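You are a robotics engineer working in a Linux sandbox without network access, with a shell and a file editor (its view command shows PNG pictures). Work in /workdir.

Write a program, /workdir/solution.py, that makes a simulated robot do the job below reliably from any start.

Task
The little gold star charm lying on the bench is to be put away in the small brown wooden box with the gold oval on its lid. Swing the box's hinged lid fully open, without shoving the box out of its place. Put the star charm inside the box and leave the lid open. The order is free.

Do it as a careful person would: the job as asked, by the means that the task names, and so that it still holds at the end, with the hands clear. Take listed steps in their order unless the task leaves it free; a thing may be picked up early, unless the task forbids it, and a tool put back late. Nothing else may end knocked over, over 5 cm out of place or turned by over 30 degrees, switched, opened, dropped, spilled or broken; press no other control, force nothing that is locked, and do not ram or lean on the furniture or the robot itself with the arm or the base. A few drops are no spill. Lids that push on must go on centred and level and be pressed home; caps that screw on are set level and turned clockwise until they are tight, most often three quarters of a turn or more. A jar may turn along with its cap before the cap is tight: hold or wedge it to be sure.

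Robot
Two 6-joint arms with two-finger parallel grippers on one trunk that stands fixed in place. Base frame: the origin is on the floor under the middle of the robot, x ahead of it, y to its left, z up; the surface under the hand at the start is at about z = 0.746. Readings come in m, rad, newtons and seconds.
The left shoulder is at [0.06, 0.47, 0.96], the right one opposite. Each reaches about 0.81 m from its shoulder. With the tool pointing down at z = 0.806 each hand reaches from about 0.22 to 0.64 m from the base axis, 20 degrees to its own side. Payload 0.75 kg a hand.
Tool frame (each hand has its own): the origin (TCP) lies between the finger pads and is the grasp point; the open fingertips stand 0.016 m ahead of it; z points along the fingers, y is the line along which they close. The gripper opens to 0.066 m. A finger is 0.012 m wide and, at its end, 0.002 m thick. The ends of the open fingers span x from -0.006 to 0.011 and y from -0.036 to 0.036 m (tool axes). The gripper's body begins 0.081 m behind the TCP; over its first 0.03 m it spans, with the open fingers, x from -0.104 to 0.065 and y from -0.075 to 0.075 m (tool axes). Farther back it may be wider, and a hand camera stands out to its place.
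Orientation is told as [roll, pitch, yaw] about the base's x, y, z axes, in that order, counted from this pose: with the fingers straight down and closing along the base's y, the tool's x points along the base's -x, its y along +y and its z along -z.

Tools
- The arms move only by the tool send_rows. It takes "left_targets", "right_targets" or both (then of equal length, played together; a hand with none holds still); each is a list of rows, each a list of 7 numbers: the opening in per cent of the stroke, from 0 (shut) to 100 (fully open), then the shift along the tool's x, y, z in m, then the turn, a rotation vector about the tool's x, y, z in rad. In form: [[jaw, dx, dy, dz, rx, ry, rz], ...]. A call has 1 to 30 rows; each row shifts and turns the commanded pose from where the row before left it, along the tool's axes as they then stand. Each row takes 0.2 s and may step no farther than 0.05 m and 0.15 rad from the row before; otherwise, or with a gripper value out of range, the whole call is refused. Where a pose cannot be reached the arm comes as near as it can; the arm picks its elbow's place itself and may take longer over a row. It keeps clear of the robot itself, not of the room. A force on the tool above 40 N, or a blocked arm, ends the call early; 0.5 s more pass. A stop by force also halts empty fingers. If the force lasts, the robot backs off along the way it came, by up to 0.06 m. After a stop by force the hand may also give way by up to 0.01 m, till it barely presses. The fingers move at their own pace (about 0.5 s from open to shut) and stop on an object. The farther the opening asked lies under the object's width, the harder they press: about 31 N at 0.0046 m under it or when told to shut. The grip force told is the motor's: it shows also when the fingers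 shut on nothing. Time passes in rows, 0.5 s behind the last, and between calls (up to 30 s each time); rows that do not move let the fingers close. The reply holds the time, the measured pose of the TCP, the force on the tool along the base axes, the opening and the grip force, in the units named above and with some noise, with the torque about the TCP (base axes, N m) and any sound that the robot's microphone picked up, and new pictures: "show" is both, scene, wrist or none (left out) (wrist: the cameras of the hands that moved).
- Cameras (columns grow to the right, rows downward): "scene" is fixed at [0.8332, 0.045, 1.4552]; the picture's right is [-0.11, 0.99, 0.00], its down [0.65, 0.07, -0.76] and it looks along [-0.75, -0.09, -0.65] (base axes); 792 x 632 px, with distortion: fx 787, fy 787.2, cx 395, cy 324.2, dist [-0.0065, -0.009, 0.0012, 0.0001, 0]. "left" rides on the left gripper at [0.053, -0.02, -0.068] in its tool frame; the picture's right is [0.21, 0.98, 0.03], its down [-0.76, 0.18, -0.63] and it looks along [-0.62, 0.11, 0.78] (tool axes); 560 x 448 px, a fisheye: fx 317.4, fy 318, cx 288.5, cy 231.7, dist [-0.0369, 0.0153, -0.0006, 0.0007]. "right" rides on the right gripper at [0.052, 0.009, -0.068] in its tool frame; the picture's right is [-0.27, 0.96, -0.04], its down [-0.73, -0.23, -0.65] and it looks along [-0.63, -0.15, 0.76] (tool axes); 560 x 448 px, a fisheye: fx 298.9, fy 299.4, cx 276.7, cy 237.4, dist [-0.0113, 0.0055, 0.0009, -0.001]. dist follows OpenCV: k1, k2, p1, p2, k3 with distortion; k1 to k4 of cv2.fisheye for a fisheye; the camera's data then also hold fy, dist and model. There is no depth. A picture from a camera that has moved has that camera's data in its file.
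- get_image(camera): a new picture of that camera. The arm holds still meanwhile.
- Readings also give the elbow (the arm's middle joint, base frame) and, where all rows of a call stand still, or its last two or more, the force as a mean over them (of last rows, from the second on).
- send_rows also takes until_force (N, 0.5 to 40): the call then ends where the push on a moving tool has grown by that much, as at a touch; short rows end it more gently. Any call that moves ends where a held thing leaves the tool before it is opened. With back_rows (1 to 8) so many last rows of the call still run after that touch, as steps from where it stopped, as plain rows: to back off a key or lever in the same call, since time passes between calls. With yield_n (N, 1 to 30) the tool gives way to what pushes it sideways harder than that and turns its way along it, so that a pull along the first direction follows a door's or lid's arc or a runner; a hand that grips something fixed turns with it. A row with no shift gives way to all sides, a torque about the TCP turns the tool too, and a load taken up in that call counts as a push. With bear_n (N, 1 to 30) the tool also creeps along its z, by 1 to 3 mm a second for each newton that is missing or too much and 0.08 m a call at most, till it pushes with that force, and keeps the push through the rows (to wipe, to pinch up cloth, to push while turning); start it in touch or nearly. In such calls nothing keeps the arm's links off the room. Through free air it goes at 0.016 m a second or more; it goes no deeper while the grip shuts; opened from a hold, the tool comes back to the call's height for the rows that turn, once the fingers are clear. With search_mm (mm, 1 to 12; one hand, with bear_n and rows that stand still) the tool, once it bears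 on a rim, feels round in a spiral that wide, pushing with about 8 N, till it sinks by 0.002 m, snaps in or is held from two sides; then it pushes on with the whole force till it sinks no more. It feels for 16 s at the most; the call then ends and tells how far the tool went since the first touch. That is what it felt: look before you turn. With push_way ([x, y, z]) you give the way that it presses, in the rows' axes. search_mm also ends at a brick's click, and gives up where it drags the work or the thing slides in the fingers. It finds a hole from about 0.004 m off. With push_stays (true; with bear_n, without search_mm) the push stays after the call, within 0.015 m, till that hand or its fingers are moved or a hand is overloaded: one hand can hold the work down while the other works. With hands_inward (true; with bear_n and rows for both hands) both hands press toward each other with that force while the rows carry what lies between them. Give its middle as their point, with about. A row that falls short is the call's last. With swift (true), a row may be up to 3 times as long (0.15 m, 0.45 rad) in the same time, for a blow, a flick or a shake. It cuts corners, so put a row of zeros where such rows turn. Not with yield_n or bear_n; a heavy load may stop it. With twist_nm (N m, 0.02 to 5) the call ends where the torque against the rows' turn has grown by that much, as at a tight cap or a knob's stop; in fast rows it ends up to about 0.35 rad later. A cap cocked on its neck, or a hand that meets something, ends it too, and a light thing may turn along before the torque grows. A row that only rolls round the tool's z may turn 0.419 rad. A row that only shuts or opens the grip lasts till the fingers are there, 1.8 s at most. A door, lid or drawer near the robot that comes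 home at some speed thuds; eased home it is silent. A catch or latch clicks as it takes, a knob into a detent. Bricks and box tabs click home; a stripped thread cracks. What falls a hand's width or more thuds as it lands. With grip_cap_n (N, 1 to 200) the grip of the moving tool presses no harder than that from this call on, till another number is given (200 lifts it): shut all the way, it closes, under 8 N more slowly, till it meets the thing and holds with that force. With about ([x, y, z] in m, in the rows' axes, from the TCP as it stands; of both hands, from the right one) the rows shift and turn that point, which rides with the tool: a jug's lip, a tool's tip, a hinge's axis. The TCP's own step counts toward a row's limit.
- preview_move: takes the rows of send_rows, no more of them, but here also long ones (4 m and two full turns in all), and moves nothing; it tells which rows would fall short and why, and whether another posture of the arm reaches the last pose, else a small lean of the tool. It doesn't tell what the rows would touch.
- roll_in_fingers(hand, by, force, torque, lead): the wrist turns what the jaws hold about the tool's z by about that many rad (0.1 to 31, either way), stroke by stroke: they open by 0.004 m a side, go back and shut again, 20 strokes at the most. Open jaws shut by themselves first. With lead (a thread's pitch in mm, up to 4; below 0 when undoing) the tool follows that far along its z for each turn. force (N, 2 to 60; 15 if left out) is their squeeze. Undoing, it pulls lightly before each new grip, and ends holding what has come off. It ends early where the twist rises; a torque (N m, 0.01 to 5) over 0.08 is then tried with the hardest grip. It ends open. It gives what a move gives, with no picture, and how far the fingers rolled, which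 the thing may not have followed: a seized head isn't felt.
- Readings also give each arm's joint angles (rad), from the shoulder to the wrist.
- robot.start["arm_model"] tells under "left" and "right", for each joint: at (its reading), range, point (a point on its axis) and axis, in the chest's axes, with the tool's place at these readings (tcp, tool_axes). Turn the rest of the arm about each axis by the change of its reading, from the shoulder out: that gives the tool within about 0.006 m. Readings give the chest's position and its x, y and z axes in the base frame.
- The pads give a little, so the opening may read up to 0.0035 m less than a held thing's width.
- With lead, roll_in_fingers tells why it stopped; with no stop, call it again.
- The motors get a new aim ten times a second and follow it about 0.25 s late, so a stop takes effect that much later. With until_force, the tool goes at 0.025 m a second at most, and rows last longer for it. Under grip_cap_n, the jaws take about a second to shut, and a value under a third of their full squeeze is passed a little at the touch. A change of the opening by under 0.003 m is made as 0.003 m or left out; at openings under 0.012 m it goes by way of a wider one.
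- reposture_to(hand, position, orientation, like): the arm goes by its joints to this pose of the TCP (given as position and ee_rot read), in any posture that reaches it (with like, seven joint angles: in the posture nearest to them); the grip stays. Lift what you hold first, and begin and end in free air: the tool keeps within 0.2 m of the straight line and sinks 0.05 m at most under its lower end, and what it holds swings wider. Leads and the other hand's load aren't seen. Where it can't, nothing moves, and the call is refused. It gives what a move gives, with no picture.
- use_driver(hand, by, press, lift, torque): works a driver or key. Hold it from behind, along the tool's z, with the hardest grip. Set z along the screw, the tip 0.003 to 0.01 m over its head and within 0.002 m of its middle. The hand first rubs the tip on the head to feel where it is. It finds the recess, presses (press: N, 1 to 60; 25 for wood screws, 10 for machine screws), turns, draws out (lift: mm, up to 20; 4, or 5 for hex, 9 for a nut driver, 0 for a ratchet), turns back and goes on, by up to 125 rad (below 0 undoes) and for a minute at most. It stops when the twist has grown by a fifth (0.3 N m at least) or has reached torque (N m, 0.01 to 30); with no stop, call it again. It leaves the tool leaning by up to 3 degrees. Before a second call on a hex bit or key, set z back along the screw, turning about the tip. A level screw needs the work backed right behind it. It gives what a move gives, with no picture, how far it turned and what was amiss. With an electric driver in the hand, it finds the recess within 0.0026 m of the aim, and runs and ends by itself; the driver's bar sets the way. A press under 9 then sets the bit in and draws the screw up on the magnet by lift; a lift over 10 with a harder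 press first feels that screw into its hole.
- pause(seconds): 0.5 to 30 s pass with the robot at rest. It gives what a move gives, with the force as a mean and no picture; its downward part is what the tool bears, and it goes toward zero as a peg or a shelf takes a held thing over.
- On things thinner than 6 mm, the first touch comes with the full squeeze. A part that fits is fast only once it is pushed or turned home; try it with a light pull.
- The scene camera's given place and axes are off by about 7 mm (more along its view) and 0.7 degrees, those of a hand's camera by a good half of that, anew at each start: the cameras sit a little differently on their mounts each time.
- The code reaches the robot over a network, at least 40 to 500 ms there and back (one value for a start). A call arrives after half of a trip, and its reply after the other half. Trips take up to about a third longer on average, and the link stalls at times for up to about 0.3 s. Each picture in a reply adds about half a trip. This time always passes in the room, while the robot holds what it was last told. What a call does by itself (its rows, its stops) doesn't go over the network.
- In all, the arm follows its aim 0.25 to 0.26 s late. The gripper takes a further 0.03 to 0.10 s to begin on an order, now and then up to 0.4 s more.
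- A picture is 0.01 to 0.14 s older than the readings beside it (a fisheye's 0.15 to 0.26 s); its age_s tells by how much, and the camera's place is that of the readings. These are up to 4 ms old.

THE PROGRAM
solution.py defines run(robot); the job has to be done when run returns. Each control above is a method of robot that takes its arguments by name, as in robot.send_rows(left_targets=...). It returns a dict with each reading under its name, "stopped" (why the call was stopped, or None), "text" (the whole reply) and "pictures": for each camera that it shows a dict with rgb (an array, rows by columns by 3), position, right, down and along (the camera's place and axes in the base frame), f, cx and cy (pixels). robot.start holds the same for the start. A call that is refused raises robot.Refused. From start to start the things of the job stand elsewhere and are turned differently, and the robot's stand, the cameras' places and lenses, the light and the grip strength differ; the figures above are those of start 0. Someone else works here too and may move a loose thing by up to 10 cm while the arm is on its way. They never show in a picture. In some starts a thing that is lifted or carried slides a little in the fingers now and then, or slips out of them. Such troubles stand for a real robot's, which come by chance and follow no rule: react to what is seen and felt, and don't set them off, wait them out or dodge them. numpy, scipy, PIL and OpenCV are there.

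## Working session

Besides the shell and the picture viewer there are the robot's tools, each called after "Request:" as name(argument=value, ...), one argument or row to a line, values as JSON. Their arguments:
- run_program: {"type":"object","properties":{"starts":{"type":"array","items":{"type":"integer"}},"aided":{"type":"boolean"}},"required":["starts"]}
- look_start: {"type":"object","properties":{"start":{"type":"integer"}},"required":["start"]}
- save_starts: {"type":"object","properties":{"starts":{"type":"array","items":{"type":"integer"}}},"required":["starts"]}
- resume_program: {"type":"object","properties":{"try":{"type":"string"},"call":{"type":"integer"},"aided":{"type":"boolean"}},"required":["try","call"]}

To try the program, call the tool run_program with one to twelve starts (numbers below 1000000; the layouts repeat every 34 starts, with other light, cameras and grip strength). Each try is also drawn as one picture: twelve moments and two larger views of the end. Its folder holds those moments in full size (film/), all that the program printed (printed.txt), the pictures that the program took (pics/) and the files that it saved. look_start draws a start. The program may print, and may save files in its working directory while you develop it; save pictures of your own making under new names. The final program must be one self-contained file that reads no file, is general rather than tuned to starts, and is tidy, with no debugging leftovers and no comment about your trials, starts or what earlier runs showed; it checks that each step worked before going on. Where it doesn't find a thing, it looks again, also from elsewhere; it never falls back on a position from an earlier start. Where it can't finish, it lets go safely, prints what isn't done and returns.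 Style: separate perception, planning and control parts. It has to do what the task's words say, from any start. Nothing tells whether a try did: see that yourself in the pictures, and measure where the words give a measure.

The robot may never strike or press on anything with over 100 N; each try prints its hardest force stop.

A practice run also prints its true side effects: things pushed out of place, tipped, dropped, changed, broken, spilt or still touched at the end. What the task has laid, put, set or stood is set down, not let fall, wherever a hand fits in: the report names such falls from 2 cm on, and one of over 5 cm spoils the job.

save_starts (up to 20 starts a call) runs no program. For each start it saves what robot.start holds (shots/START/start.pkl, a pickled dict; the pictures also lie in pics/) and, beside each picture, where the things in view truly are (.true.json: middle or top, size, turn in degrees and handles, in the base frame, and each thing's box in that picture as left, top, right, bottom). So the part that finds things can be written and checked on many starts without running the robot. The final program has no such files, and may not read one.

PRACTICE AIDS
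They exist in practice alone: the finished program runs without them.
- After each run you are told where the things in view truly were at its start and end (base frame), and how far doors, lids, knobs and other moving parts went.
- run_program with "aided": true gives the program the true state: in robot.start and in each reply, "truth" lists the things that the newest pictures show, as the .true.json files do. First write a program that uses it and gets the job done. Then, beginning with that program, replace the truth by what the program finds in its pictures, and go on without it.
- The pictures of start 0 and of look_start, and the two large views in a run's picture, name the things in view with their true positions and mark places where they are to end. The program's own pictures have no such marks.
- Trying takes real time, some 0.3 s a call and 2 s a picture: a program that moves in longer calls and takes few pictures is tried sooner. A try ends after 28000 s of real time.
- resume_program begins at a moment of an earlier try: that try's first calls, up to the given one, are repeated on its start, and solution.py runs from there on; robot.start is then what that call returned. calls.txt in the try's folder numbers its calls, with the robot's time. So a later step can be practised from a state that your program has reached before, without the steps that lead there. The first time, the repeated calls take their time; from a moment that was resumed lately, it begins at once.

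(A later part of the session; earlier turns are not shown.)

```bash
cd /workdir && cat src/20_kin.py src/21_plan.py
```

```text
# ================================================================== planning
# A hand's pose is that of its fingertips: the tool's axes, set midway between the fingers' ends.

TIP_IN_TOOL = Pose(FINGERTIP, np.eye(3))
STROKE = 0.066
HAND_PARTS = [([-0.038, -0.077, -0.125], [0.038, 0.077, -0.079]),  # the fingers' rail
              ([-0.107, -0.023, -0.145], [-0.030, 0.023, -0.084]),  # the housing on its back
              ([-0.035, -0.035, -0.230], [0.035, 0.035, -0.125])]   # the wrist
LINK_RADIUS = 0.04


def tool_axes(camera_side, pointing):
    """Tool axes whose z points this way and whose x, the camera's side, is nearest to that way."""
    z = unit(pointing)
    y = unit(np.cross(z, camera_side))
    return np.column_stack([np.cross(y, z), y, z])


def backed_off(pose, distance):
    return pose.shifted(-distance * pose.axes[:, 2])


def between(a, b, step=0.02, angle_step=0.1):
    """Poses along the straight way from a to b, without a."""
    spin = rotvec_of(b.axes @ a.axes.T)
    count = int(max(np.linalg.norm(b.origin - a.origin) / step, np.linalg.norm(spin) / angle_step)) + 1
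    return [a.nudged(np.r_[b.origin - a.origin, spin] * k / count) for k in range(1, count + 1)]


def skin(low, high, spacing=0.02):
    """Points on the faces of a cuboid."""
    grid = np.array(list(itertools.product(*(np.linspace(a, b, int((b - a) / spacing) + 2)
                                             for a, b in zip(low, high)))))
    return grid[(np.isclose(grid, low) | np.isclose(grid, high)).any(1)]


class ArmModel:
    """An arm's kinematics and shape, and how far each joint truly stands from where it is read.

    Joints: the waist's heading, the upper arm's lean, the elbow's bend, the wrist's roll, pitch and roll.
    """

    def __init__(self, start, hand, camera):
        told = start["arm_model"][hand]
        shoulder, elbow, wrist = np.array(told["point"])[[1, 3, 5]]
        self.hand = hand
        self.shoulder = np.array(start["chest position"]) + shoulder
        self.upper, self.fore = np.linalg.norm(elbow - shoulder), np.linalg.norm(wrist - elbow)
        self.wrist_to_tip = FINGERTIP + UP * np.linalg.norm(told["tcp"] - wrist)
        self.most_pitch, self.most_roll = np.array(told["range"])[5:, 1]
        self.zeros = np.zeros(6)
        self.parts = HAND_PARTS + [([0.03, camera[1] - 0.018, -0.11], camera + [0.015, 0.018, 0.013])]
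        self.bulk = np.vstack([skin(*part) for part in self.parts]) - FINGERTIP
        self.finger = np.vstack([finger_section(0, 1, back) for back in np.arange(0, 0.096, 0.005)]) - FINGERTIP

    def elbow(self, joints):
        return self.shoulder + self.upper * (np.sin(joints[1]) * heading(joints[0]) + np.cos(joints[1]) * UP)

    def forward(self, joints):
        forearm = Rotation.from_euler("ZY", [joints[0], joints[1] + joints[2]]).as_matrix()
        axes = forearm @ Rotation.from_euler("ZYZ", joints[3:]).as_matrix()
        return Pose(self.elbow(joints) + self.fore * forearm[:, 2] + axes @ self.wrist_to_tip, axes)

    def inverse(self, pose):
        """Beyond reach, the elbow's bend comes out as zero."""
        x, y, z = pose.to_world(-self.wrist_to_tip) - self.shoulder
        a, b = self.upper, self.fore
        bend = np.arccos(np.clip((x * x + y * y + z * z - a * a - b * b) / (2 * a * b), -1, 1))
        lean = np.arctan2(np.hypot(x, y), z) - np.arctan2(b * np.sin(bend), a + b * np.cos(bend))
        waist = np.arctan2(y, x)
        wrist = Rotation.from_euler("ZY", [waist, lean + bend]).as_matrix().T @ pose.axes
        return np.array([waist, lean, bend, np.arctan2(wrist[1, 2], wrist[0, 2]),
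                         np.arccos(np.clip(wrist[2, 2], -1, 1)), np.arctan2(wrist[2, 1], -wrist[2, 0])])

    def pose_at(self, joints):
        """The true pose at these readings of the joints."""
        return self.forward(joints + self.zeros)

    def joints_for(self, pose):
        return self.inverse(pose) - self.zeros

    def leeway(self, joints):
        """How far (rad) the arm is from being stretched, from a straight wrist and from its stops."""
        _, _, bend, twist, pitch, roll = joints
        return np.array([bend - 0.15, 2.6 - bend, 1.9 - abs(twist), pitch - 0.15,
                         self.most_pitch - pitch, self.most_roll - abs(roll)])

    def strain(self, pose):
        """A cost that grows as the leeway shrinks; inf where too little is left for corrections."""
        leeway = self.leeway(self.joints_for(pose))
        return np.inf if leeway.min() < 0.17 else float(((0.25 / leeway) ** 2).sum())

    def hand_points(self, width):
        finger = self.finger + [0, width / 2, 0]
        return np.vstack([finger, finger * [1, -1, 1], self.bulk])

    def clearance(self, pose, width, obstacles):
        """The least room around the arm, less what a point is uncertain by so far from the fingertips."""
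        local = self.hand_points(width)
        links = np.linspace(pose.to_world(-self.wrist_to_tip), self.elbow(self.inverse(pose)), 12)
        points = np.vstack([pose.to_world(local), links])
        margins = np.r_[0.09 * (np.linalg.norm(local[:, [0, 2]], axis=1) - 0.035),
                        np.full(len(links), LINK_RADIUS + 0.02)]
        return float(min((obstacle.distance(points) - margins).min() for obstacle in obstacles))

    def blocks(self, pose, width):
        """The arm as an obstacle to the other one."""
        tool = pose @ TIP_IN_TOOL.inverse()
        blocks = [Block(tool, *map(np.array, part)) for part in self.parts]
        for back in (0.0, 0.032, 0.064):
            corners = np.vstack([finger_section(width, side, back + k) for side in (-1, 1) for k in (0, 0.032)])
            blocks.append(Block(tool, corners.min(0), corners.max(0)))
        elbow = self.elbow(self.inverse(pose))
        for end in (self.shoulder, pose.to_world(-self.wrist_to_tip)):
            frame = Pose(elbow, tool_axes(UP + level(elbow - end), end - elbow))
            blocks.append(Block(frame, np.full(3, -LINK_RADIUS), LINK_RADIUS + UP * np.linalg.norm(end - elbow)))
        return blocks


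# ---- what is in the way

WORLD = Pose(np.zeros(3), np.eye(3))
PLATFORM = Block(WORLD, np.array([-0.3, -0.62, 0.7]), np.array([0.19, 0.62, 0.838]))  # the robot's own
CRANK_SWEEP = np.array([0.04, -0.024, 0.006]), np.array([0.078, 0.024, 0.04])
WALL, FLOOR = 0.005, 0.03
FIGURE = np.array([-0.013, -0.015, FLOOR]), np.array([0.013, 0.015, 0.057])  # stands in the box's middle


def surroundings(box):
    bench = Block(WORLD, np.array([0.15, -2, 0]), np.array([2, 2, box.pose.origin[2]]))
    return [bench, PLATFORM]


def obstacles_with(box):
    blocks = box.blocks()
    return surroundings(box) + [blocks["body"], blocks["lid"], Block(box.pose, *CRANK_SWEEP)]


def crowding(clearance, wanted):
    return np.inf if clearance < 0 else 3 * max(0.0, 1 - clearance / wanted) ** 2


def cramping(model, pose, width, box):
    """A cost for coming near the bench or the platform, or low over the bench's back, where other things stand."""
    x, _, z = (pose.to_world(model.bulk) - box.pose.origin[2] * UP).T
    lowness = np.clip((x - 0.38) / 0.08, 0, 1) * np.clip((0.15 - z) / 0.06, 0, None) ** 2
    return 3 * lowness.max() + crowding(model.clearance(pose, width, surroundings(box)), 0.02)


def cheapest(options, rough_cost, extra_cost):
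    """The option whose two costs add up least, and that sum; the extra one is slow to work out."""
    best, least = None, np.inf
    for cost, option in sorted(((rough_cost(o), o) for o in options), key=lambda pair: pair[0]):
        if cost >= least:
            break
        cost += extra_cost(option)
        if cost < least:
            best, least = option, cost
    return best, least


def leaning_axes(leans, headings=12, rolls=8):
    """Tool axes that point down with these leans, all around and rolled every way."""
    for lean in leans:
        for way, roll in itertools.product(range(headings if lean else 1), range(rolls)):
            yield (turn(lean * heading(2 * np.pi * way / headings))
                   @ tool_axes(heading(2 * np.pi * roll / rolls), -UP))


def lean_of(pose):
    return float(np.arccos(np.clip(-pose.axes[2, 2], -1, 1)))


# ---- ways through the air

def rest_pose(model):
    side = np.sign(model.shoulder[1])
    return Pose(np.array([0.37, 0.44 * side, BENCH_Z + 0.29]), tool_axes([-1, 0, 0], -UP))


def plan_view(model, target, distance, obstacles):
    """A pose whose fingers point at the target from this far, so that the camera sees it between them."""
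    poses = (backed_off(Pose(target, axes), distance) for axes in leaning_axes((0, 0.2, 0.4, 0.6, 0.8)))
    return cheapest(poses, lambda pose: model.strain(pose) + 3 * lean_of(pose) ** 2 + 0.2 * pose.axes[0, 0],
                    lambda pose: crowding(model.clearance(pose, STROKE, obstacles) - 0.01, 0.03))[0]


def plan_route(model, start, goal, width, obstacles):
    """Joint angles that lead from one pose to another, arching over what is in the way; None if none do."""
    a, b = model.joints_for(start), model.joints_for(goal)
    share = np.linspace(0, 1, int(np.abs(b - a).max() / 0.08) + 10)[1:, None]
    wanted = min(0.03, *(model.clearance(pose, width, obstacles) - 0.003 for pose in (start, goal)))
    best, most = None, min(wanted, 0.0) - 0.002
    for arch in (0, 0.08, 0.16, 0.28, 0.42):
        way = a + share * (b - a) + arch * np.sqrt(np.abs(np.sin(np.pi * share))) * [0, -1, 0, 0, 0.3, 0]
        clearance = min(model.clearance(model.pose_at(joints), width, obstacles) for joints in way)
        if clearance >= wanted:
            return way
        if clearance > most:
            best, most = way, clearance
    return best


# ---- the lid

PINCH = np.array([0.0915, 0.0, 0.002])  # in the lid's frame
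TAB_OPENING = 0.036
APPROACH = 0.04
WALL_TOUCH = np.array([0.0355, 0.06, 0.045])  # in the box's frame
BESIDE_TAB = 0.2, 0.004, 0.006  # a straddle's swing, out and aside where its fingers are clear of the box


@dataclass(frozen=True)
class Stroke:
    """A pinch on the tab's two sides, with which the hand turns along with the lid for a stretch."""
    hand: str
    camera_side: int  # 1: the camera is on the box's front side
    slant: float      # the hand's lean along the hinge ...
    lean: float       # ... and toward the box's front, as it takes the tab
    begin: float      # the lid's angles
    end: float

    def pose(self, box, angle, lead=0.0):
        """The hand's pose at this angle of the lid, turned ahead of it by the lead."""
        axes = turn([0, self.begin - angle - lead, 0]) @ turn([self.slant, 0, 0]) @ turn([0, self.lean, 0])
        axes = box.pose.axes @ axes @ tool_axes([self.camera_side, 0, 0], -UP)
        return Pose(replace(box, angle=angle).lid.to_world(PINCH) + axes @ [0.001 * self.camera_side, 0, 0.003], axes)

    def awkwardness(self):
        """Slanted jaws hold worse, and fingers square to the lid may graze its front edge."""
        return 25 * self.slant ** 2 + 12 * max(0.0, 0.5 - self.lean - self.begin) ** 2 + 0.5 * (self.camera_side < 0)


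def strokes(hands, begin, ends):
    leans = [lean for lean in np.arange(-0.3, 1.06, 0.125) if 0.15 < lean + begin < 2.2]
    for hand, side, slant, lean, end in itertools.product(hands, (1, -1), (0, -0.15, 0.15, -0.3, 0.3), leans, ends):
        yield Stroke(hand, side, slant, lean, begin, end)


def plan_stroke(models, box, poses):
    """The next stroke toward the lid's stop: a long one, by a hand that has little to turn from its pose."""
    way = FULLY_OPEN + 0.01 - box.angle

    def stages(stroke):
        on_arc = [stroke.pose(box, angle) for angle in np.linspace(stroke.begin, stroke.end, 4)]
        return on_arc + [backed_off(on_arc[0], APPROACH), backed_off(on_arc[-1], APPROACH)]

    def effort(stroke):
        to_turn = np.linalg.norm(rotvec_of(poses[stroke.hand].axes.T @ stroke.pose(box, box.angle).axes))
        return (max(models[stroke.hand].strain(pose) + lean_of(pose) ** 2 for pose in stages(stroke))
                + stroke.awkwardness() + 0.7 * way / (stroke.end - stroke.begin) + 0.1 * to_turn)

    def tightness(stroke):
        return max(cramping(models[stroke.hand], pose, TAB_OPENING, box) for pose in stages(stroke))

    return cheapest(strokes(models, box.angle, box.angle + way / np.array([1, 2, 3, 5])), effort, tightness)[0]


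@dataclass(frozen=True)
class Straddle:
    """A wide grip with one finger on the tab and the other's tip on a side wall of the box.

    Twisting it lifts the lid out of its catch, with no pull on the box. The fingers' ends are too close
    together for it, so they reach well below the tab, which thus meets a wider gap.
    """
    hand: str
    camera_side: int
    wall: int  # the side of the box, along its y

    def pose(self, box, swing=0.0, out=0.0, aside=0.0, up=0.0):
        """The hand's pose in the grip; or with the tab's finger swung forward, and out, aside and up from there."""
        rear = 2 if self.camera_side > 0 else 1
        lean = np.arctan(abs(FINGER_FLARE[rear, 0])) + 0.02
        axes = (Rotation.from_euler("ZXY", [self.wall * (0.11 + swing), self.wall * 0.09, lean]).as_matrix()
                @ tool_axes([self.camera_side, 0, 0], -UP))
        corner = finger_section(STROKE, -self.wall * self.camera_side, 0)[rear] - FINGERTIP
        place = (WALL_TOUCH + [out, aside, up]) * [1, self.wall, 1]
        return box.pose @ Pose(place - axes @ corner, axes)

    def axis(self, box):
        return -self.wall * box.front

    def twisted(self, box, pose, angle):
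        pivot = pose.to_world([0, -self.wall * self.camera_side * STROKE / 2, 0])
        spin = turn(angle * self.axis(box))
        return Pose(pivot + spin @ (pose.origin - pivot), spin @ pose.axes)


@dataclass(frozen=True)
class Hold:
    """Shut fingertips set on the lid just in front of the hinge, where pressing holds the box but not the lid."""
    hand: str
    axes: np.ndarray
    end: int  # of the hinge, along the box's y

    def pose(self, box):
        corners = (np.vstack([finger_section(0, side, 0) for side in (-1, 1)]) - FINGERTIP) @ self.axes.T
        lowest = np.average(corners, axis=0, weights=np.exp(-corners[:, 2] / 0.0005))
        return Pose(box.lid.to_world([0.008, 0.05 * self.end, LID[1][2]]) - lowest, self.axes)


def firmest_press(joints):
    """The most force (N) to press down with, such that friction on top of it stays under the robot's limit."""
    friction = 8 + 10 / np.sin(joints[2] / 2 + 1e-6)
    return float(np.sqrt(np.clip(38 ** 2 - friction ** 2, 0, 25 ** 2)))


def plan_unlatch(models, box):
    """A straddle for one hand and a hold for the other, clear of each other; None if there are none."""
    def cost_of(hand, poses, width):
        cost = max(models[hand].strain(pose) for pose in poses)
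        return cost if np.isinf(cost) else cost + cramping(models[hand], poses[0], width, box)

    pairs = []
    for (twister, holder), wall in itertools.product((HANDS, HANDS[::-1]), (1, -1)):
        twists, holds = [], []
        for straddle in (Straddle(twister, 1, wall), Straddle(twister, -1, wall)):
            pose = straddle.pose(box)
            poses = [straddle.pose(box, *BESIDE_TAB), straddle.pose(box, *BESIDE_TAB, up=APPROACH),
                     pose, straddle.twisted(box, pose, 0.16)]
            twists.append((cost_of(twister, poses, STROKE), straddle, models[twister].blocks(pose, STROKE)))
        for axes in leaning_axes((0, 0.2, 0.4, 0.6, 0.8, 1.0)) if min(t[0] for t in twists) < np.inf else ():
            hold = Hold(holder, axes, -wall)
            pose = hold.pose(box)
            weakness = 0.4 * (25 - firmest_press(models[holder].inverse(pose)))
            cost = cost_of(holder, [pose, backed_off(pose, APPROACH)], 0) + lean_of(pose) ** 2 + weakness
            holds.append((cost, hold, pose))
        pairs += itertools.product(*([o for o in options if np.isfinite(o[0])] for options in (twists, holds)))

    def closeness(pair):
        (_, _, blocks), (_, hold, pose) = pair
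        return crowding(models[hold.hand].clearance(pose, 0, blocks), 0.025)

    pair, _ = cheapest(pairs, lambda pair: pair[0][0] + pair[1][0], closeness)
    return pair and (pair[0][1], pair[1][1])
```

```bash
cd /workdir && cat src/30_arm.py; cat dev/jb.py dev/e10.py dev/wrap.py dev/p2.py
```

```text
# =================================================================== control

# Per joint: how far the aim has to lead it to move it up or down, the least move worth making, its stiffness.
LEAD_UP = np.array([0.003, 0.011, 0.007, 0.004, 0.004, 0.003])
LEAD_DOWN = np.array([-0.003, -0.024, -0.008, -0.004, -0.004, -0.004])
LEAST_MOVE = np.array([0.001, 0.001, 0.002, 0.003, 0.003, 0.012])
STIFFNESS = np.array([160, 295, 420, 80, 250, 10])


class Setback(Exception):
    """A step has not worked."""


class Arm:
    """Moves one soft arm accurately, by leading each joint by what its friction takes."""

    def __init__(self, robot, hand, arms):
        self.robot, self.hand, self.arms = robot, hand, arms
        self.width = self.opening = robot.start[hand + "_width"]
        picture = Picture(robot.start["pictures"][hand])
        picture = picture.seen_from(self._tool(robot.start).inverse() @ picture.pose)
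        self.camera, _ = fit_camera_mount(picture, self.width)
        self.model = ArmModel(robot.start, hand, self.camera.origin)
        self.aim = self.joints = self.model.inverse(self._tool(robot.start) @ TIP_IN_TOOL)
        self.offset, self.play = (LEAD_UP + LEAD_DOWN) / 2, (LEAD_UP - LEAD_DOWN) / 2
        self.last_way = np.zeros(6)

    @property
    def pose(self):
        return self.model.pose_at(self.joints)

    def blocks(self):
        return self.model.blocks(self.pose, self.width)

    def _tool(self, reply):
        axes = Rotation.from_euler("xyz", reply[self.hand + "_ee_rot"]).as_matrix() @ np.diag([-1.0, 1.0, -1.0])
        return Pose(np.array(reply[self.hand + "_position"]), axes)

    def read(self, reply):
        """Take in a reply; False if the robot has given up this hand's aim."""
        self.joints = self.model.inverse(self._tool(reply) @ TIP_IN_TOOL)
        self.width, self.load = reply[self.hand + "_width"], np.array(reply[self.hand + "_force"])
        self.torque = np.array(reply[self.hand + "_wrist_torque"])
        kept = not reply["stopped"] and f"{self.hand} hand out of reach" not in reply["text"]
        if not kept:
            self.aim, self.last_way = self.joints, np.zeros(6)
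        return kept

    def _send(self, aims, **options):
        """Lead the joints through these aims and let them come to rest; False if the move was cut short."""
        tools = [self.model.forward(aim) @ TIP_IN_TOOL.inverse() for aim in [self.aim, *aims, aims[-1]]]
        tools = tools[:1] + [pose for a, b in zip(tools, tools[1:]) for pose in between(a, b, 0.049, 0.149)]
        steps = [a.inverse() @ b for a, b in zip(tools, tools[1:])]
        jaw = min(100.0, 100 * self.opening / STROKE)
        rows = [np.r_[jaw, step.origin, rotvec_of(step.axes)].tolist() for step in steps]
        for first in range(0, len(rows), 30):
            reply = self.robot.send_rows(**{self.hand + "_targets": rows[first:first + 30]}, **options)
            kept = {hand: arm.read(reply) for hand, arm in self.arms.items()}
            if not kept[self.hand]:
                return False
        self.aim = aims[-1]
        return True

    def follow(self, route, free=True):
        """Go through these joint angles. A free move, touching nothing, also tells the joints' friction."""
        start = reached = self.joints
        aim, way, aims = self.aim, np.zeros(6), []
        for joints in route:
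            moves = np.abs(joints - reached) > LEAST_MOVE
            way = np.where(moves, np.sign(joints - reached), way)
            reached = np.where(moves, joints, reached)
            aim = np.where(moves, joints + self.offset + way * self.play, aim)
            aims.append(aim)
        done = self._send(aims)
        if done and free:
            self._learn_friction(way, np.abs(reached - start).max() < 0.1)
        return done

    def _learn_friction(self, way, short):
        surplus = (self.aim - self.joints - self.offset - way * self.play) * np.abs(way)
        turned_back = short & (way * self.last_way < 0)
        usual = (LEAD_UP - LEAD_DOWN) / 2
        play = np.clip(self.play + turned_back * way * surplus / 2, 0.5 * usual, 2 * usual)
        self.offset = self.offset + surplus - way * (play - self.play)
        self.play, self.last_way = play, np.where(way == 0, self.last_way, way)

    def glide(self, poses, step=0.01, free=True):
        """Go in straight lines through these poses, by this much in each row."""
        stops = [self.pose, *poses]
        route = [self.model.joints_for(pose) for a, b in zip(stops, stops[1:]) for pose in between(a, b, step, 0.06)]
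        least = min(0.0, self.model.leeway(self.joints).min())
        if min(self.model.leeway(joints).min() for joints in route) < least:
            raise Setback(f"the {self.hand} hand cannot reach that far")
        return self.follow(route, free)

    def settle(self, pose, tolerance=0.001):
        for _ in range(5):
            off = self.pose.inverse() @ pose
            if np.abs(off.origin).max() < tolerance and np.linalg.norm(rotvec_of(off.axes)) < 0.03:
                return
            self.glide([pose])

    def travel(self, goal, obstacles):
        route = plan_route(self.model, self.pose, goal, max(self.width, self.opening), obstacles)
        if route is None or not self.follow(route):
            raise Setback(f"the {self.hand} hand finds no free way")

    def _wind_up(self, force, torque=(0, 0, 0)):
        """How far the aim has to lie beyond the joints for the fingertips to bear with this force and torque."""
        poses = [self.model.pose_at(self.joints + step) for step in 1e-4 * np.eye(6)]
        work = [(pose.origin - self.pose.origin) @ force + rotvec_of(pose.axes @ self.pose.axes.T) @ torque
                for pose in poses]
        return np.array(work) / 1e-4 / STIFFNESS

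    def _ease_to(self, aim):
        return self._send(np.linspace(self.aim, aim, int(np.abs(aim - self.aim).max() / 0.015) + 2)[1:])

    def twist(self, path, axis):
        """Turn about the axis along path(angle), harder at each step; yields the angle and the torque."""
        joints = self.model.joints_for(path(0.0))
        lead = np.clip(self.model.joints_for(path(0.05)) - joints, -self.play, self.play)
        aim, angle = joints + self.offset + lead, 0.0
        while True:
            astray = self.model.joints_for(path(angle + 0.008)) - self.joints
            aim = aim + 0.7 * astray + self._wind_up(np.zeros(3), 0.4 * axis)
            if not self._ease_to(aim):
                return
            turned = rotvec_of(self.pose.axes @ path(0.0).axes.T)
            across = axis - (axis @ self.pose.axes[:, 2]) * self.pose.axes[:, 2]
            angle = turned @ across / (axis @ across)
            yield angle, -self.torque @ axis

    def relax(self):
        self._ease_to(self.joints + self.offset)

    def bear_down(self, force):
        """Press on what the fingertips touch, till the motors tell this force."""
        for _ in range(6):
            missing = force - self.load[2]
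            if missing < 2:
                break
            if not self._ease_to(self.aim + self._wind_up(-min(10.0, 0.7 * missing) * UP)):
                return False
        return True

    def set_jaws(self, opening, force=200):
        self.opening = opening
        self._send([self.aim], grip_cap_n=force)

    def look(self):
        picture = Picture(self.robot.get_image(camera=self.hand)["pictures"][self.hand])
        picture.hidden = finger_mask(picture.seen_from(self.camera), self.width)
        return picture.seen_from(self.pose @ TIP_IN_TOOL.inverse() @ self.camera)


class Job:
    def __init__(s,robot):
        s.robot=robot;s.arms={}
        for h in HANDS: s.arms[h]=Arm(robot,h,s.arms)
        s.models={h:a.model for h,a in s.arms.items()}
        s.tracker=BoxTracker(s.models,find_box(Picture(robot.start['pictures']['scene']),box_spread(0.01),(0.03,0.25)))
    @property
    def box(s): return s.tracker.box
    def obst(s,a): return obstacles_with(s.box)+s.arms[other_hand(a.hand)].blocks()
    def sight(s,a,lid=0.02,flip=False,use=True):
        box=s.box;p=a.look();sp=box_spread(0.012 if a.hand in s.tracker.calibrated and use else 0.07,lid)
        b=best_box(p,[box.nudged(np.array([0,0,dz,0,0,y,0])) for y in (0,-.08,.08) for dz in (0,-.012,.012)],0.05,sp,4)
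        if flip: b=right_way_round(p,b,sp)
        say('   sight',len(LOG),a.hand,round(b.score,2),(b.pose.origin-box.pose.origin)*1e3,np.degrees(rotvec_of(b.pose.axes@box.pose.axes.T)),'lid',np.degrees(b.angle).round(1))
        if use: s.tracker.update(a.hand,a.joints,b);say('      zeros',a.model.zeros*1e3,'box',s.box.pose.origin*1e3,np.degrees(s.box.yaw).round(1))
        return b
    def take(s,L,st,force):
        L.opening=TAB_OPENING;g=lambda:st.pose(s.box,s.box.angle)
        L.travel(backed_off(g(),APPROACH),s.obst(L));s.sight(L)
        L.settle(backed_off(g(),0.016),0.002);s.sight(L);L.settle(backed_off(g(),0.012));L.glide([g()],0.004,False)
        L.set_jaws(0,force)
        if L.width<0.012: raise Setback('missed')

def run(robot):
    J=Job(robot);A=J.arms
    for a in A.values(): a.travel(rest_pose(a.model),J.obst(a))
    for a in A.values():
        a.travel(plan_view(a.model,J.box.pose.to_world([0,0,0.07]),0.11,J.obst(a)),J.obst(a));J.sight(a,0.04,True)
        a.travel(rest_pose(a.model),J.obst(a))
    J.tracker.box=replace(J.box,angle=0)
    st,hold=plan_unlatch(J.models,J.box);say('Stroke',st)
    L,H=A[st.hand],A[hold.hand]
    H.opening=0;H.travel(backed_off(hold.pose(J.box),APPROACH).shifted(0.01*UP),J.obst(H));J.sight(H,0.003)
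    H.settle(hold.pose(J.box).shifted(0.008*UP),0.002);J.sight(H,0.003);hp=hold.pose(J.box);H.settle(hp.shifted(0.004*UP))
    L.travel(st.pose(J.box,0.02,0.0,0.06),J.obst(L));J.sight(L,0.003)
    L.settle(st.pose(J.box,0.02,0.003,0.025),0.002);J.sight(L,0.003)
    L.settle(st.pose(J.box,0.016,0.004));J.sight(L,0.003)
    rel=lambda:((L.pose.origin-st.pose(J.box).origin)@J.box.pose.axes*1e3,np.degrees(rotvec_of(L.pose.axes@st.pose(J.box).axes.T)@J.box.pose.axes))
    L.settle(st.pose(J.box,0.006,0.003));say(' k a',*rel(),tstr(LOG[-1]['r']))
    L.glide([st.pose(J.box,0.006,0.0)],0.002);say(' k b',*rel(),tstr(LOG[-1]['r']))
    L.glide([st.pose(J.box,0,0.0005)],0.002);say(' k c',*rel(),tstr(LOG[-1]['r']));L.look()
    L.set_jaws(0.056,8);say(' k w',L.width*1e3,*rel(),tstr(LOG[-1]['r']));L.look()
    if L.width<0.059: return
    H.glide([hp.shifted(-0.003*UP)],0.002,False);H.bear_down(33);L.set_jaws(0.056)
    h0=H.pose.origin;l0=L.pose;box=J.box;say('bends',L.joints[2].round(2),H.joints[2].round(2),L.width*1e3)
    for k in np.arange(0.2,3.11,0.2):
        if not L.strive(l0,st.twisted(box,l0,0.1*k),0*UP,-2.5*k*box.front): break
        r=LOG[-1]['r'];T=things(r)
        say('      k',round(k,1),round(L.width*1e3,1),r[L.hand+'_grasp_force'],(L.pose.origin-l0.origin)@box.pose.axes*1e3,np.degrees(rotvec_of(L.pose.axes@l0.axes.T)@box.pose.axes),(L.load@box.pose.axes).round(0),(np.array(r[L.hand+'_wrist_torque'])@box.front).round(1),'H',(H.load@box.pose.axes).round(0),T.get('music box lid',{}).get('now'),T.get('music box',{}).get('tilt'))
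        if T.get('music box lid',{}).get('now',0)>1.5: break
    L.look();L.relax();H.relax();H.glide([H.pose.shifted(0.012*UP)],0.005);say(' k r',tstr(LOG[-1]['r']))
    L.set_jaws(STROKE);L.glide([l0.shifted(0.002*UP)]);say(' k o',tstr(LOG[-1]['r']))
    L.glide([l0.shifted(0.014*box.front)],0.004);L.glide([L.pose.shifted(0.06*UP)]);L.look();say(' k e',tstr(LOG[-1]['r']))


# ------------------------------------------------ development wrapper
import pickle,traceback,sys,time
LOG=[];OUT=open('out.txt','w');ARMS={}
np.set_printoptions(suppress=True,linewidth=220,precision=1)
def say(*a): print(*a,file=OUT,flush=True)
def things(r): return {x['name']:x for x in (r.get('truth') or [])}
def tstr(r):
    T=things(r);ex=''
    if 'music box lid' in T: ex+=f" lid {T['music box lid']['now']}"
    if 'music box' in T: ex+=f" box {T['music box']['centre']} {T['music box']['yaw']} t{T['music box']['tilt']}"
    if 'star charm' in T: ex+=f" star {T['star charm']['centre']} t{T['star charm']['tilt']}"
    return ex
def caller():
    n=[];f=sys._getframe(2)
    while f and f.f_code.co_name not in('run','main','real_run'):
        if f.f_code.co_name not in ('_send','follow','dsend','dfollow'): n.append(f.f_code.co_name)
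        f=f.f_back
    return '<'.join(n[:3])
class Spy:
    def __init__(s,r): s.r=r;s.start=r.start;s.Refused=r.Refused
    def __getattr__(s,n):
        def f(**kw):
            r=getattr(s.r,n)(**kw);LOG.append(dict(call=n,kw=kw,r=r,tag=caller()))
            odd=[k for k in r if ' ' in k and 'joints allow' not in k and not k.startswith('stop') and not k.startswith(('left_','right_','chest'))]
            if r.get('stopped') or odd or 'heard' in r: say('   !!',len(LOG),r.get('stopped'),[(k,r[k]) for k in odd],r.get('heard'))
            return r
        return f
_s,_f,_l=Arm._send,Arm.follow,Arm.look
def dsend(s,aims,**kw):
    ok=_s(s,aims,**kw);e=LOG[-1];e.update(h=s.hand,aim=s.aim,q=s.joints,pose=(s.pose.origin,s.pose.axes));r=e['r']
    g=s.__dict__.pop('goal',None)
    say(len(LOG),s.hand[0],e['tag'],'at',s.pose.origin*1e3,'' if g is None else f'miss {(s.model.forward(s.joints).origin-s.model.forward(g).origin)*1e3}','w',round(s.width*1e3,1),'F',np.array(r[s.hand+'_force']).round(0),tstr(r))
    return ok
def dfollow(s,route,free=True): s.goal=route[-1];return _f(s,route,free)
def dlook(s,*a,**k):
    p=_l(s,*a,**k);LOG[-1].update(h=s.hand,cam=(p.pose.origin,p.pose.axes),mount=(s.camera.origin,s.camera.axes),width=s.width,hidden=p.hidden.astype(bool),pose=(s.pose.origin,s.pose.axes));return p
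Arm._send,Arm.follow,Arm.look=dsend,dfollow,dlook
real_run=run
def run(robot):
    t=time.process_time()
    try: real_run(Spy(robot))
    except Exception: say(traceback.format_exc());print('EXC')
    finally:
        say('cpu',round(time.process_time()-t,1));pickle.dump(dict(start=robot.start,log=LOG),open('log.pkl','wb'))
from util import *
for s in range(20):
    st=load(s);box=replace(tbox(truth(s)),angle=0);M={h:ArmModel(st,h,np.array([.052,0,-.068])) for h in HANDS}
    u=plan_unlatch(M,box);ex=''
    if u:
        m=M[u[1].hand];p=u[1].pose(box);P=u[0].pose(box);ex=(round(np.degrees(lean_of(p))),m.joints_for(p)[2].round(2),round(m.clearance(p,0,M[u[0].hand].blocks(P,.066)),3))
        if s<3: print([box.pose.to_local(P.to_world(finger_section(STROKE,k,0)[1:3]-FINGERTIP)).ravel()*1e3 for k in (1,-1)])
    print(s,round(np.degrees(box.yaw)),u and u[0],*ex)
```

```bash
cd /workdir && cat src/11_fingers.py src/12_box.py src/14_track.py; cat dev/util.py dev/build.sh dev/k.sh dev/o.sh dev/e8.py
```

```text
# ---- the fingers, in the tool frame; y counts from the pad outward

FINGERTIP = np.array([0.0022, 0.0, 0.016])
FINGER_END = np.array([[0.0072, 0.0021, 0.016], [0.0072, 0.0001, 0.016],
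                       [-0.0027, 0.0001, 0.016], [-0.0027, 0.0021, 0.016]])
FINGER_FLARE = np.array([[0.197, 0.437, -1], [0.197, 0.1, -1], [-0.356, 0.1, -1], [-0.356, 0.437, -1]])


def finger_section(width, side, back):
    """The four corners of a finger's cross-section so far behind its end."""
    return (FINGER_END + back * FINGER_FLARE + [0, width / 2, 0]) * [1, side, 1]


def finger_edges(width):
    parts = []
    for side in (-1, 1):
        end, rear = finger_section(width, side, 0), finger_section(width, side, 0.03)
        for a, b, count, outward in ((rear[0], end[0], 16, [1.0, 0, 0]), (end[1], end[2], 8, [0, -side, 0.0]),
                                     (end[2], rear[2], 16, [0, -side, 0.0])):
            parts.append(Edges.of(a + np.linspace(0.1, 0.9, count)[:, None] * (b - a), unit(b - a), outward, "finger"))
    return Edges.join(parts)


def fit_camera_mount(picture, width):
    """Where a hand camera truly sits, from how it sees the fingers; the picture is in the tool frame.

    Gives the camera's pose and the share of the fingers' outline that agrees with it.
    """
    edges, given = finger_edges(width), picture.pose

    def contrast(shift):
        pixels, normals = edges.in_picture(picture.seen_from(given.shifted(shift)))
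        outer, inner = (sample(picture.light, pixels + k * normals) for k in (4, -4))
        return np.mean((outer - inner) / (outer + inner + 0.1))

    def strength_of(across, _):
        return (across(picture.light, 1) - across(picture.light, -1)) / 0.08

    shift = max(itertools.product(np.arange(-0.012, 0.0121, 0.002), repeat=3), key=contrast)
    state, spread = np.r_[shift, 0, 0, 0], np.array([0.004] * 3 + [0.004] * 3)
    for reach in (8, 5, 3, 2):
        found, normals, _, strength = seek_edges(picture.seen_from(given.nudged(state)), edges, strength_of, reach)

        def misses_of(step):
            return ((picture.seen_from(given.nudged(step)).project(edges.points) - found) * normals).sum(1)

        weights = np.clip(strength, 0, 1)
        state = robust_fit(misses_of, weights, state, spread, 0.45 * reach)
    return given.nudged(state), float(np.mean(weights * (np.abs(misses_of(state)) < 1.0)))


def finger_mask(picture, width):
    """Where the fingers hide the view; the picture is in the tool frame."""
    mask = np.zeros(picture.hidden.shape, np.uint8)
    for side, back in itertools.product((-1, 1), np.arange(0, 0.075, 0.005)):
        corners = np.vstack([finger_section(width, side, back), finger_section(width, side, back + 0.005)])
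        cv2.fillConvexPoly(mask, cv2.convexHull(picture.project(corners).astype(np.int32)), 1)
    return cv2.dilate(mask, cv2.getStructuringElement(cv2.MORPH_ELLIPSE, (9, 9))).astype(np.float32)


# ---- the box. Its frame stands on the bench under its middle, with x toward the tab.
#      The lid's frame lies in the hinge.

BODY = np.array([-0.0425, -0.06, 0.0]), np.array([0.0425, 0.06, 0.062])
HINGE = np.array([-0.0425, 0.0, 0.064])
LID = np.array([0.0, -0.0602, -0.002]), np.array([0.0853, 0.0602, 0.0083])
TAB = np.array([0.085, -0.007, 0.0]), np.array([0.095, 0.007, 0.004])
CRANK = np.array([0.056, 0.015, 0.026]), np.array([0.076, 0.023, 0.034])
OVAL = np.array([0.0225, 0.036])
DOT = np.array([0.0062, 0.0066])
ROUNDING = {"body": 0.0006, "lid": 0.0033, "tab": 0.001}
FULLY_OPEN = np.radians(100)


@dataclass(frozen=True)
class Box:
    pose: Pose
    angle: float  # of the lid
    score: float = 0.0  # share of the model's edges that the picture bore out

    @property
    def front(self):
        return self.pose.axes[:, 0]

    @property
    def side(self):
        return self.pose.axes[:, 1]

    @property
    def lid(self):
        return self.pose @ Pose(HINGE, turn([0, -self.angle, 0]))

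    @property
    def yaw(self):
        return np.arctan2(self.front[1], self.front[0])

    def blocks(self):
        lid = self.lid
        return {"body": Block(self.pose, *BODY), "lid": Block(lid, *LID), "tab": Block(lid, *TAB)}

    def nudged(self, step):
        return Box(self.pose.nudged(step), self.angle + step[6])


def outline_edges(block, eye, rounding, spacing, kind):
    """Points on the outline of a cuboid with rounded edges."""
    low, high = block.low + rounding, block.high - rounding
    local_eye = block.pose.to_local(eye)
    facing = np.array([local_eye < low, local_eye > high])
    parts = []
    for k, a, b in itertools.product(range(3), (0, 1), (0, 1)):
        i, j = (k + 1) % 3, (k + 2) % 3
        if facing[a, i] == facing[b, j]:
            continue
        count = max(1, int((high[k] - low[k]) / spacing))
        points = np.empty((count, 3))
        points[:, i], points[:, j] = (low, high)[a][i], (low, high)[b][j]
        points[:, k] = low[k] + (high[k] - low[k]) * (np.arange(count) + 0.5) / count
        outward = unit(np.cross(np.eye(3)[k], points[0] - local_eye))
        outward *= np.sign(outward @ (points[0] - (low + high) / 2))
        parts.append(Edges.of(block.pose.to_world(points + rounding * outward), block.pose.axes[:, k],
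                              block.pose.axes @ outward, kind))
    return Edges.join(parts)


def inlay_edges(lid, radii, count, kind):
    """Points on a gold ellipse in the middle of the lid's top."""
    t = np.arange(count) * 2 * np.pi / count
    outward = np.column_stack([radii[0] * np.cos(t), radii[1] * np.sin(t), 0 * t])
    along = np.column_stack([-radii[0] * np.sin(t), radii[1] * np.cos(t), 0 * t])
    middle = [(LID[0][0] + LID[1][0]) / 2, 0, LID[1][2]]
    return Edges.of(lid.to_world(outward + middle), unit(along) @ lid.axes.T, unit(outward) @ lid.axes.T, kind)


def box_edges(picture, box):
    """The edges of the box that this picture should show."""
    eye, blocks, lid = picture.pose.origin, box.blocks(), box.lid
    parts = []
    for name, block in blocks.items():
        edges = outline_edges(block, eye, ROUNDING[name], 0.002 if name == "tab" else 0.004, name)
        beside = edges.points + 0.002 * edges.outward
        keep = np.ones(len(beside), bool)
        for other in blocks.keys() - {name}:
            keep &= blocks[other].entry(eye, beside) > (1.02 if name == "tab" else 1e3)
        parts.append(edges[keep])
    if unit(lid.to_local(eye) - LID[1] * [0.5, 0, 1])[2] > 0.25:
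        parts += [inlay_edges(lid, OVAL, 48, "oval"), inlay_edges(lid, DOT, 12, "dot")]
    edges = Edges.join(parts)
    return edges[picture.shows(picture.project(edges.points))]


def box_edge_strength(picture, box):
    """How to tell the box's edges: wood against the rest, gold lines on wood, the tab's rim."""
    green = np.ascontiguousarray(picture.rgb[..., 1:].mean(2))
    line = max(2.0, 0.0015 * picture.pixels_per_metre(box.lid.origin))

    def strength_of(across, kinds):
        contrast = np.linalg.norm(across(picture.rgb, 1) - across(picture.rgb, -1), axis=-1)
        sharp = np.sqrt(contrast / 0.05)
        wood = np.clip((across(picture.red, -2.5) - across(picture.red, 2.5)) / 0.08, 0, 1)
        oval = (across(green, 0) - np.maximum(across(green, -line), across(green, line))) / 0.03
        dot = (across(green, -1) - across(green, 1)) / 0.04
        kinds = kinds[:, None]
        return np.select([kinds == "oval", kinds == "dot", kinds == "tab"], [oval, dot, sharp], wood * sharp)

    return strength_of


def fit_box(picture, guess, spread, reaches=(12, 8, 5, 3, 2.5)):
    """Pull a guess of the box onto the picture's edges."""
    state = np.zeros(7)
    strength_of = box_edge_strength(picture, guess)
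    for reach in reaches:
        box = guess.nudged(state)
        edges = box_edges(picture, box)
        if len(edges.points) < 25:
            return replace(guess, score=0.0)
        found, normals, _, strength = seek_edges(picture, edges, strength_of, reach)
        on_body = (edges.kinds == "body")[:, None]
        local = np.where(on_body, box.pose.to_local(edges.points), box.lid.to_local(edges.points))

        def misses_of(step):
            moved = guess.nudged(step)
            points = np.where(on_body, moved.pose.to_world(local), moved.lid.to_world(local))
            return ((picture.project(points) - found) * normals).sum(1)

        weights = np.clip(strength, 0, 1)
        state = robust_fit(misses_of, weights, state, spread, 0.45 * reach)
    score = (weights * np.exp(-0.5 * (misses_of(state) / 1.2) ** 2)).sum() / (len(weights) + 10)
    box = guess.nudged(state)
    return replace(box, score=float(score + min(0.0, box.angle + 0.03)))


def wood_map(picture, shrink):
    """A small map: +1 on wood, -1 on other things, 0 where the dark robot may hide the box."""
    wood = np.clip((picture.red - 0.11) / 0.05, -1, 1)
    wood[((picture.light < 0.33) & (wood < 0.5)) | (picture.hidden > 0.5)] = 0
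    return cv2.resize(wood, None, fx=1 / shrink, fy=1 / shrink, interpolation=cv2.INTER_AREA)


def slide_onto_wood(picture, wood, shrink, box, slack):
    """Move a guess across the view, by up to slack (m), to where its silhouette covers most wood."""
    middle = box.pose.to_world([0, 0, 0.05])
    room = int(min(slack * picture.pixels_per_metre(middle), 150) / shrink) + 1
    shape = np.zeros((wood.shape[0] + 2 * room, wood.shape[1] + 2 * room), np.uint8)
    for name in ("body", "lid"):
        corners = box.blocks()[name].corners()
        pixels = picture.project((corners[:, None] + corners[None]).reshape(-1, 3) / 2)
        cv2.fillConvexPoly(shape, cv2.convexHull((16 * (pixels / shrink + room - 0.4)).astype(np.int32)), 1, shift=4)
    x, y, w, h = cv2.boundingRect(shape)
    if w == 0:
        return -np.inf, box
    window = np.pad(wood, 2 * room)[y:y + h + 2 * room, x:x + w + 2 * room]
    cover = cv2.matchTemplate(window, shape[y:y + h, x:x + w].astype(np.float32), cv2.TM_CCORR)
    _, best, _, place = cv2.minMaxLoc(cover)
    pixel = picture.project(middle) + (np.array(place) - room) * shrink
    moved = picture.pose.origin + picture.ray(pixel) * np.linalg.norm(middle - picture.pose.origin)
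    if abs(moved[2] - middle[2]) > 0.01 and picture.ray(pixel)[2] < -0.6:
        moved = picture.on_level(pixel, middle[2])
    return best, replace(box, pose=box.pose.shifted(moved - middle))


def best_box(picture, guesses, slack, spread, tries):
    """The best fit from the first guess and from those whose silhouettes suit the picture most."""
    shrink = 4 if picture.fisheye else 2
    wood = wood_map(picture, shrink)
    slid = sorted((slide_onto_wood(picture, wood, shrink, g, slack) for g in guesses), key=lambda s: -s[0])
    fits = [fit_box(picture, box, spread) for box in guesses[:1] + [box for _, box in slid[:tries]]]
    return max(fits, key=lambda box: box.score, default=None)


def brass_evidence(picture, box):
    """How clearly the tab and the crank's shaft stand out where this guess has them."""
    blocks = box.blocks()
    evidence = 0.0
    for frame, middle, aside in ((box.lid, [0.0915, 0, 0.004], 0.015), (box.pose, [0.066, 0.019, 0.03], 0.012)):
        points = frame.to_world(np.array(middle) + np.outer([0, -aside, aside], [0, 1, 0]))
        pixels = picture.project(points)
        covered = min(blocks[name].entry(picture.pose.origin, points[:1])[0] for name in ("body", "lid")) < 1
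        if picture.shows(pixels).all() and not covered:
            gold, left, right = sample(picture.yellow - picture.red, pixels)
            evidence += np.clip(gold - max(left, right), -0.1, 0.4)
    return evidence


def right_way_round(picture, box, spread):
    """A shut box has the same outline from both sides: choose the side that has the tab."""
    if box.angle > 0.35:
        return box
    turned = Box(box.pose @ upright(np.zeros(3), np.pi), 0.0)
    return max((box, fit_box(picture, turned, spread)), key=lambda b: b.score + brass_evidence(picture, b))


def box_spread(tilt, lid=0.25):
    """How far off a guess may be, given the doubt (rad) about the camera's tilt and the lid's angle."""
    return np.array([0.03, 0.03, 0.015, tilt, tilt, 0.2, lid])


def upright(origin, yaw):
    return Pose(np.asarray(origin, float), turn(yaw * UP))


def on_bench(point):
    return bool((point[:2] > BENCH_LOW).all() and (point[:2] < BENCH_HIGH).all())


def find_box(picture, spread, angles):
    """Search the whole picture for the box, with its lid near one of these angles."""
    mask = cv2.morphologyEx((picture.red > 0.12).astype(np.uint8), cv2.MORPH_OPEN, np.ones((5, 5), np.uint8))
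    _, _, stats, middles = cv2.connectedComponentsWithStats(mask)
    guesses = []
    for area, pixel in zip(stats[1:, cv2.CC_STAT_AREA], middles[1:]):
        middle = picture.on_level(pixel, BENCH_Z + 0.04)
        if on_bench(middle) and area > 0.003 * picture.pixels_per_metre(middle) ** 2:
            guesses += [Box(upright(middle - 0.04 * UP, yaw), angle)
                        for yaw in np.radians(np.arange(0, 360, 12)) for angle in angles]
    box = best_box(picture, guesses, 0.04, spread, 16)
    return right_way_round(picture, box, spread) if box and box.score > 0.4 else None


# ---- keeping track

ZERO_SPREAD = [0.025, 0.015, 0.015, 0.07, 0.04, 0.04]  # how far each joint may stand from its reading


class BoxTracker:
    """A Kalman filter over the box's place and the joints' true zeros, fed by the hand cameras."""

    def __init__(self, models, box):
        self.models = models
        self.box = replace(box, pose=upright(box.pose.origin, box.yaw))
        self.covariance = np.diag(np.r_[ZERO_SPREAD, ZERO_SPREAD, 0.012, 0.012, 0.01, 0.015] ** 2)
        self.calibrated = set()

    def update(self, hand, joints, seen):
        model, first = self.models[hand], 6 * HANDS.index(hand)
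        middle = Pose(seen.pose.to_local(seen.lid.to_world(LID[1] * [0.5, 0, 1])), np.eye(3))
        in_hand = model.pose_at(joints).inverse() @ seen.pose @ middle
        place, drift = self.box.pose, [0.002, 0.002, 0.0005, 0.015]
        allowed = 1.0 if hand in self.calibrated else 4.0
        if (np.linalg.norm(level(seen.pose.origin - place.origin)) > 0.012 * allowed
                or seen.front @ self.box.front < np.cos(0.08 * allowed)):
            place, drift = upright(level(seen.pose.origin) + place.origin * UP, seen.yaw), [0.1, 0.1, 0.0005, 0.5]
        self.covariance += np.diag(np.r_[np.full(12, 0.0015), drift] ** 2)
        whitening = np.linalg.inv(np.linalg.cholesky(self.covariance))

        def place_after(step):
            return place.nudged(np.r_[step[12:15], 0, 0, step[15]])

        def misses(step):
            by_hand, by_box = model.pose_at(joints + step[first:first + 6]) @ in_hand, place_after(step) @ middle
            return np.r_[whitening @ step, (by_hand.origin - by_box.origin) / 0.0004,
                         rotvec_of(by_hand.axes @ by_box.axes.T) / 0.01]

        fit = least_squares(misses, np.zeros(16), method="lm")
        self.covariance = np.linalg.inv(fit.jac.T @ fit.jac)
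        model.zeros = model.zeros + fit.x[first:first + 6]
        self.box = replace(seen, pose=place_after(fit.x))
        self.calibrated.add(hand)


import sys,pickle,json,time,glob;sys.path.insert(0,'/workdir/dev')
import lib;from lib import *
from montage import *
from cam0 import load,truth
from exp_base import things
np.set_printoptions(suppress=True,linewidth=200,precision=2)
def tbox(T):
    b=T['music box'];l=T['music box lid'];ax=np.array(l['axis']);f=np.cross(UP,ax)
    y1=np.arctan2(f[1],f[0]);y2=np.radians(b['yaw']-90);y=np.angle(np.exp(1j*y1)+np.exp(1j*y2))
    return Box(upright([b['centre'][0],b['centre'][1],b['centre'][2]-0.031],y),np.radians(l['now']))
def cmp(b,t):
    return f"d {(b.pose.origin-t.pose.origin)*1e3} rot {np.degrees(rotvec_of(b.pose.axes@t.pose.axes.T))} lid {np.degrees(b.angle):.1f}/{np.degrees(t.angle):.1f} sc {b.score:.2f}"
def draw(pic,rgb,edges,z=2,half=None,mid=None):
    im=cv2.resize(np.ascontiguousarray(rgb[...,::-1]),None,fx=z,fy=z,interpolation=cv2.INTER_CUBIC)
    uv=pic.project(edges.points if hasattr(edges,'points') else edges)
    for u in uv: cv2.circle(im,tuple(((u+.5)*z-.5).round().astype(int)),1,(0,255,0),-1)
    if half:
        m=(((uv.min(0)+uv.max(0))/2 if mid is None else mid)*z).astype(int);im=cv2.copyMakeBorder(im,half,half,half,half,0)[m[1]:m[1]+2*half,m[0]:m[0]+2*half]
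    return im
def toolpose(r,h):
    return Pose(np.array(r[h+'_position']),Rotation.from_euler('xyz',r[h+'_ee_rot']).as_matrix()@np.diag([-1.,1,-1]))
def mount(r,h):
    p=Picture(r['pictures'][h]);tp=toolpose(r,h);g=tp.inverse()@p.pose
    m,sc=fit_camera_mount(p.seen_from(g),r[h+'_width']);return m,sc,g
def handpic(r,h,m):
    p=Picture(r['pictures'][h]);p.hidden=finger_mask(p.seen_from(m),r[h+'_width']);p.pose=toolpose(r,h)@m;return p
#!/bin/bash
cd /workdir; cat src/[0-9]*.py > dev/lib.py
for d in "$@"; do echo == $d; sed 's/ star.*//' $d/out.txt | grep -e ' k ' -e '!!' -e bends -e Stroke -e Setback: -e Error| sed -E 's/np.float64//g; s/([0-9]\.[0-9]{3})[0-9]+/\1/g; s/ +/ /g; s/\. / /g; s/\[ /[/g; s/\.?\s?\]/]/g' | cut -c1-130; done
# usage: o.sh dir fromline toline
sed 's/ star.*//' $1/out.txt | sed -E 's/np.float64//g; s/ +/ /g; s/\. / /g; s/\[ /[/g; s/\.?\s?\]/]/g; s/_ease_to<//; s/glide<//' | sed -n "$2,$3p" | cut -c1-${4:-150}
class Job:
    def __init__(s,robot):
        s.robot=robot;s.arms={}
        for h in HANDS: s.arms[h]=Arm(robot,h,s.arms)
        s.models={h:a.model for h,a in s.arms.items()}
        s.tracker=BoxTracker(s.models,find_box(Picture(robot.start['pictures']['scene']),box_spread(0.01),(0.03,0.25)))
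    @property
    def box(s): return s.tracker.box
    def obst(s,a): return obstacles_with(s.box)+s.arms[other_hand(a.hand)].blocks()
    def sight(s,a,lid=0.02,flip=False,use=True):
        box=s.box;p=a.look();sp=box_spread(0.012 if a.hand in s.tracker.calibrated and use else 0.07,lid)
        b=best_box(p,[box.nudged(np.array([0,0,dz,0,0,y,0])) for y in (0,-.08,.08) for dz in (0,-.012,.012)],0.05,sp,4)
        if flip: b=right_way_round(p,b,sp)
        say('   sight',len(LOG),a.hand,round(b.score,2),(b.pose.origin-box.pose.origin)*1e3,np.degrees(rotvec_of(b.pose.axes@box.pose.axes.T)),'lid',np.degrees(b.angle).round(1))
        if use: s.tracker.update(a.hand,a.joints,b);say('      zeros',a.model.zeros*1e3,'box',s.box.pose.origin*1e3,np.degrees(s.box.yaw).round(1))
        return b
    def take(s,L,st,force):
        L.opening=TAB_OPENING;g=lambda:st.pose(s.box,s.box.angle)
        L.travel(backed_off(g(),APPROACH),s.obst(L));s.sight(L)
        L.settle(backed_off(g(),0.016),0.002);s.sight(L);L.settle(backed_off(g(),0.012));L.glide([g()],0.004,False)
        L.set_jaws(0,force)
        if L.width<0.012: raise Setback('missed')
def run(robot):
    J=Job(robot);A=J.arms
    for a in A.values(): a.travel(rest_pose(a.model),J.obst(a))
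    for a in A.values():
        a.travel(plan_view(a.model,J.box.pose.to_world([0,0,0.07]),0.11,J.obst(a)),J.obst(a));J.sight(a,0.04,True)
        a.travel(rest_pose(a.model),J.obst(a))
    if J.box.angle<0.07:
        J.tracker.box=replace(J.box,angle=0)
        st,hold=plan_unlatch(J.models,J.box);say(st,hold.along)
        L,H=A[st.hand],A[hold.hand]
        H.opening=0;H.travel(backed_off(hold.pose(J.box),APPROACH).shifted(0.01*UP),J.obst(H));J.sight(H,0.005)
        H.settle(hold.pose(J.box).shifted(0.008*UP),0.002);J.sight(H,0.005);hp=hold.pose(J.box);H.settle(hp.shifted(0.004*UP))
        H.glide([hp.shifted(-0.003*UP)],0.002,False);hq=H.joints
        J.take(L,st,200);box=J.box
        H.bear_down(32)
        h0=H.pose.origin;l0=L.pose;t=np.cross(UP,heading(L.joints[0]));say('bends',L.joints[2].round(2),H.joints[2].round(2),'tang',(t@box.front).round(2))
        for F in np.arange(2,26,1.5):
            if not L.push(L.model.joints_for(l0.nudged(np.r_[0,0,0,-0.005*F*box.side])),F*UP+min(F,12)*(t@box.front)*t): break
            r=LOG[-1]['r'];T=things(r)
            say('      k',F,'L',(L.pose.origin-l0.origin)@box.pose.axes*1e3,np.degrees(rotvec_of(L.pose.axes@l0.axes.T)@box.side).round(1),(L.load@box.pose.axes).round(0),'H',(H.pose.origin-h0)@box.pose.axes*1e3,(H.load@box.pose.axes).round(0),T.get('music box lid',{}).get('now'),T.get('music box',{}).get('tilt'))
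            if L.pose.origin[2]-l0.origin[2]>0.008: break
        L.push(L.joints,2*UP);H.push(H.joints,0*UP);H.glide([H.pose.shifted(0.012*UP),backed_off(H.pose.shifted(0.012*UP),0.03)],0.005)
        L.set_jaws(TAB_OPENING);L.glide([backed_off(L.pose,0.03)])
        H.travel(rest_pose(H.model),J.obst(H))
        J.tracker.box=replace(J.box,angle=UNLATCHED);J.sight(L,0.1)
        if things(LOG[-1]['r'])['music box lid']['now']<1: return
    for i in range(4):
        if J.box.angle>np.radians(97): break
        st=plan_stroke(J.models,J.box,{h:a.pose for h,a in A.items()});say(st);L=A[st.hand];O=A[other_hand(st.hand)]
        if np.linalg.norm(O.pose.origin-rest_pose(O.model).origin)>0.05: O.travel(rest_pose(O.model),J.obst(O))
        J.take(L,st,8);box=J.box;off=st.pose(box,box.angle).inverse()@L.pose
        for part in np.array_split(np.arange(st.end,box.angle,-0.05)[::-1],3):
            if len(part): L.glide([st.pose(box,a)@off for a in part])
        L.set_jaws(TAB_OPENING);L.glide([backed_off(L.pose,APPROACH)])
        J.tracker.box=replace(J.box,angle=st.end);J.sight(L,0.1)
    for a in A.values(): a.travel(rest_pose(a.model),J.obst(a))
    robot.get_image(camera='scene')
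```

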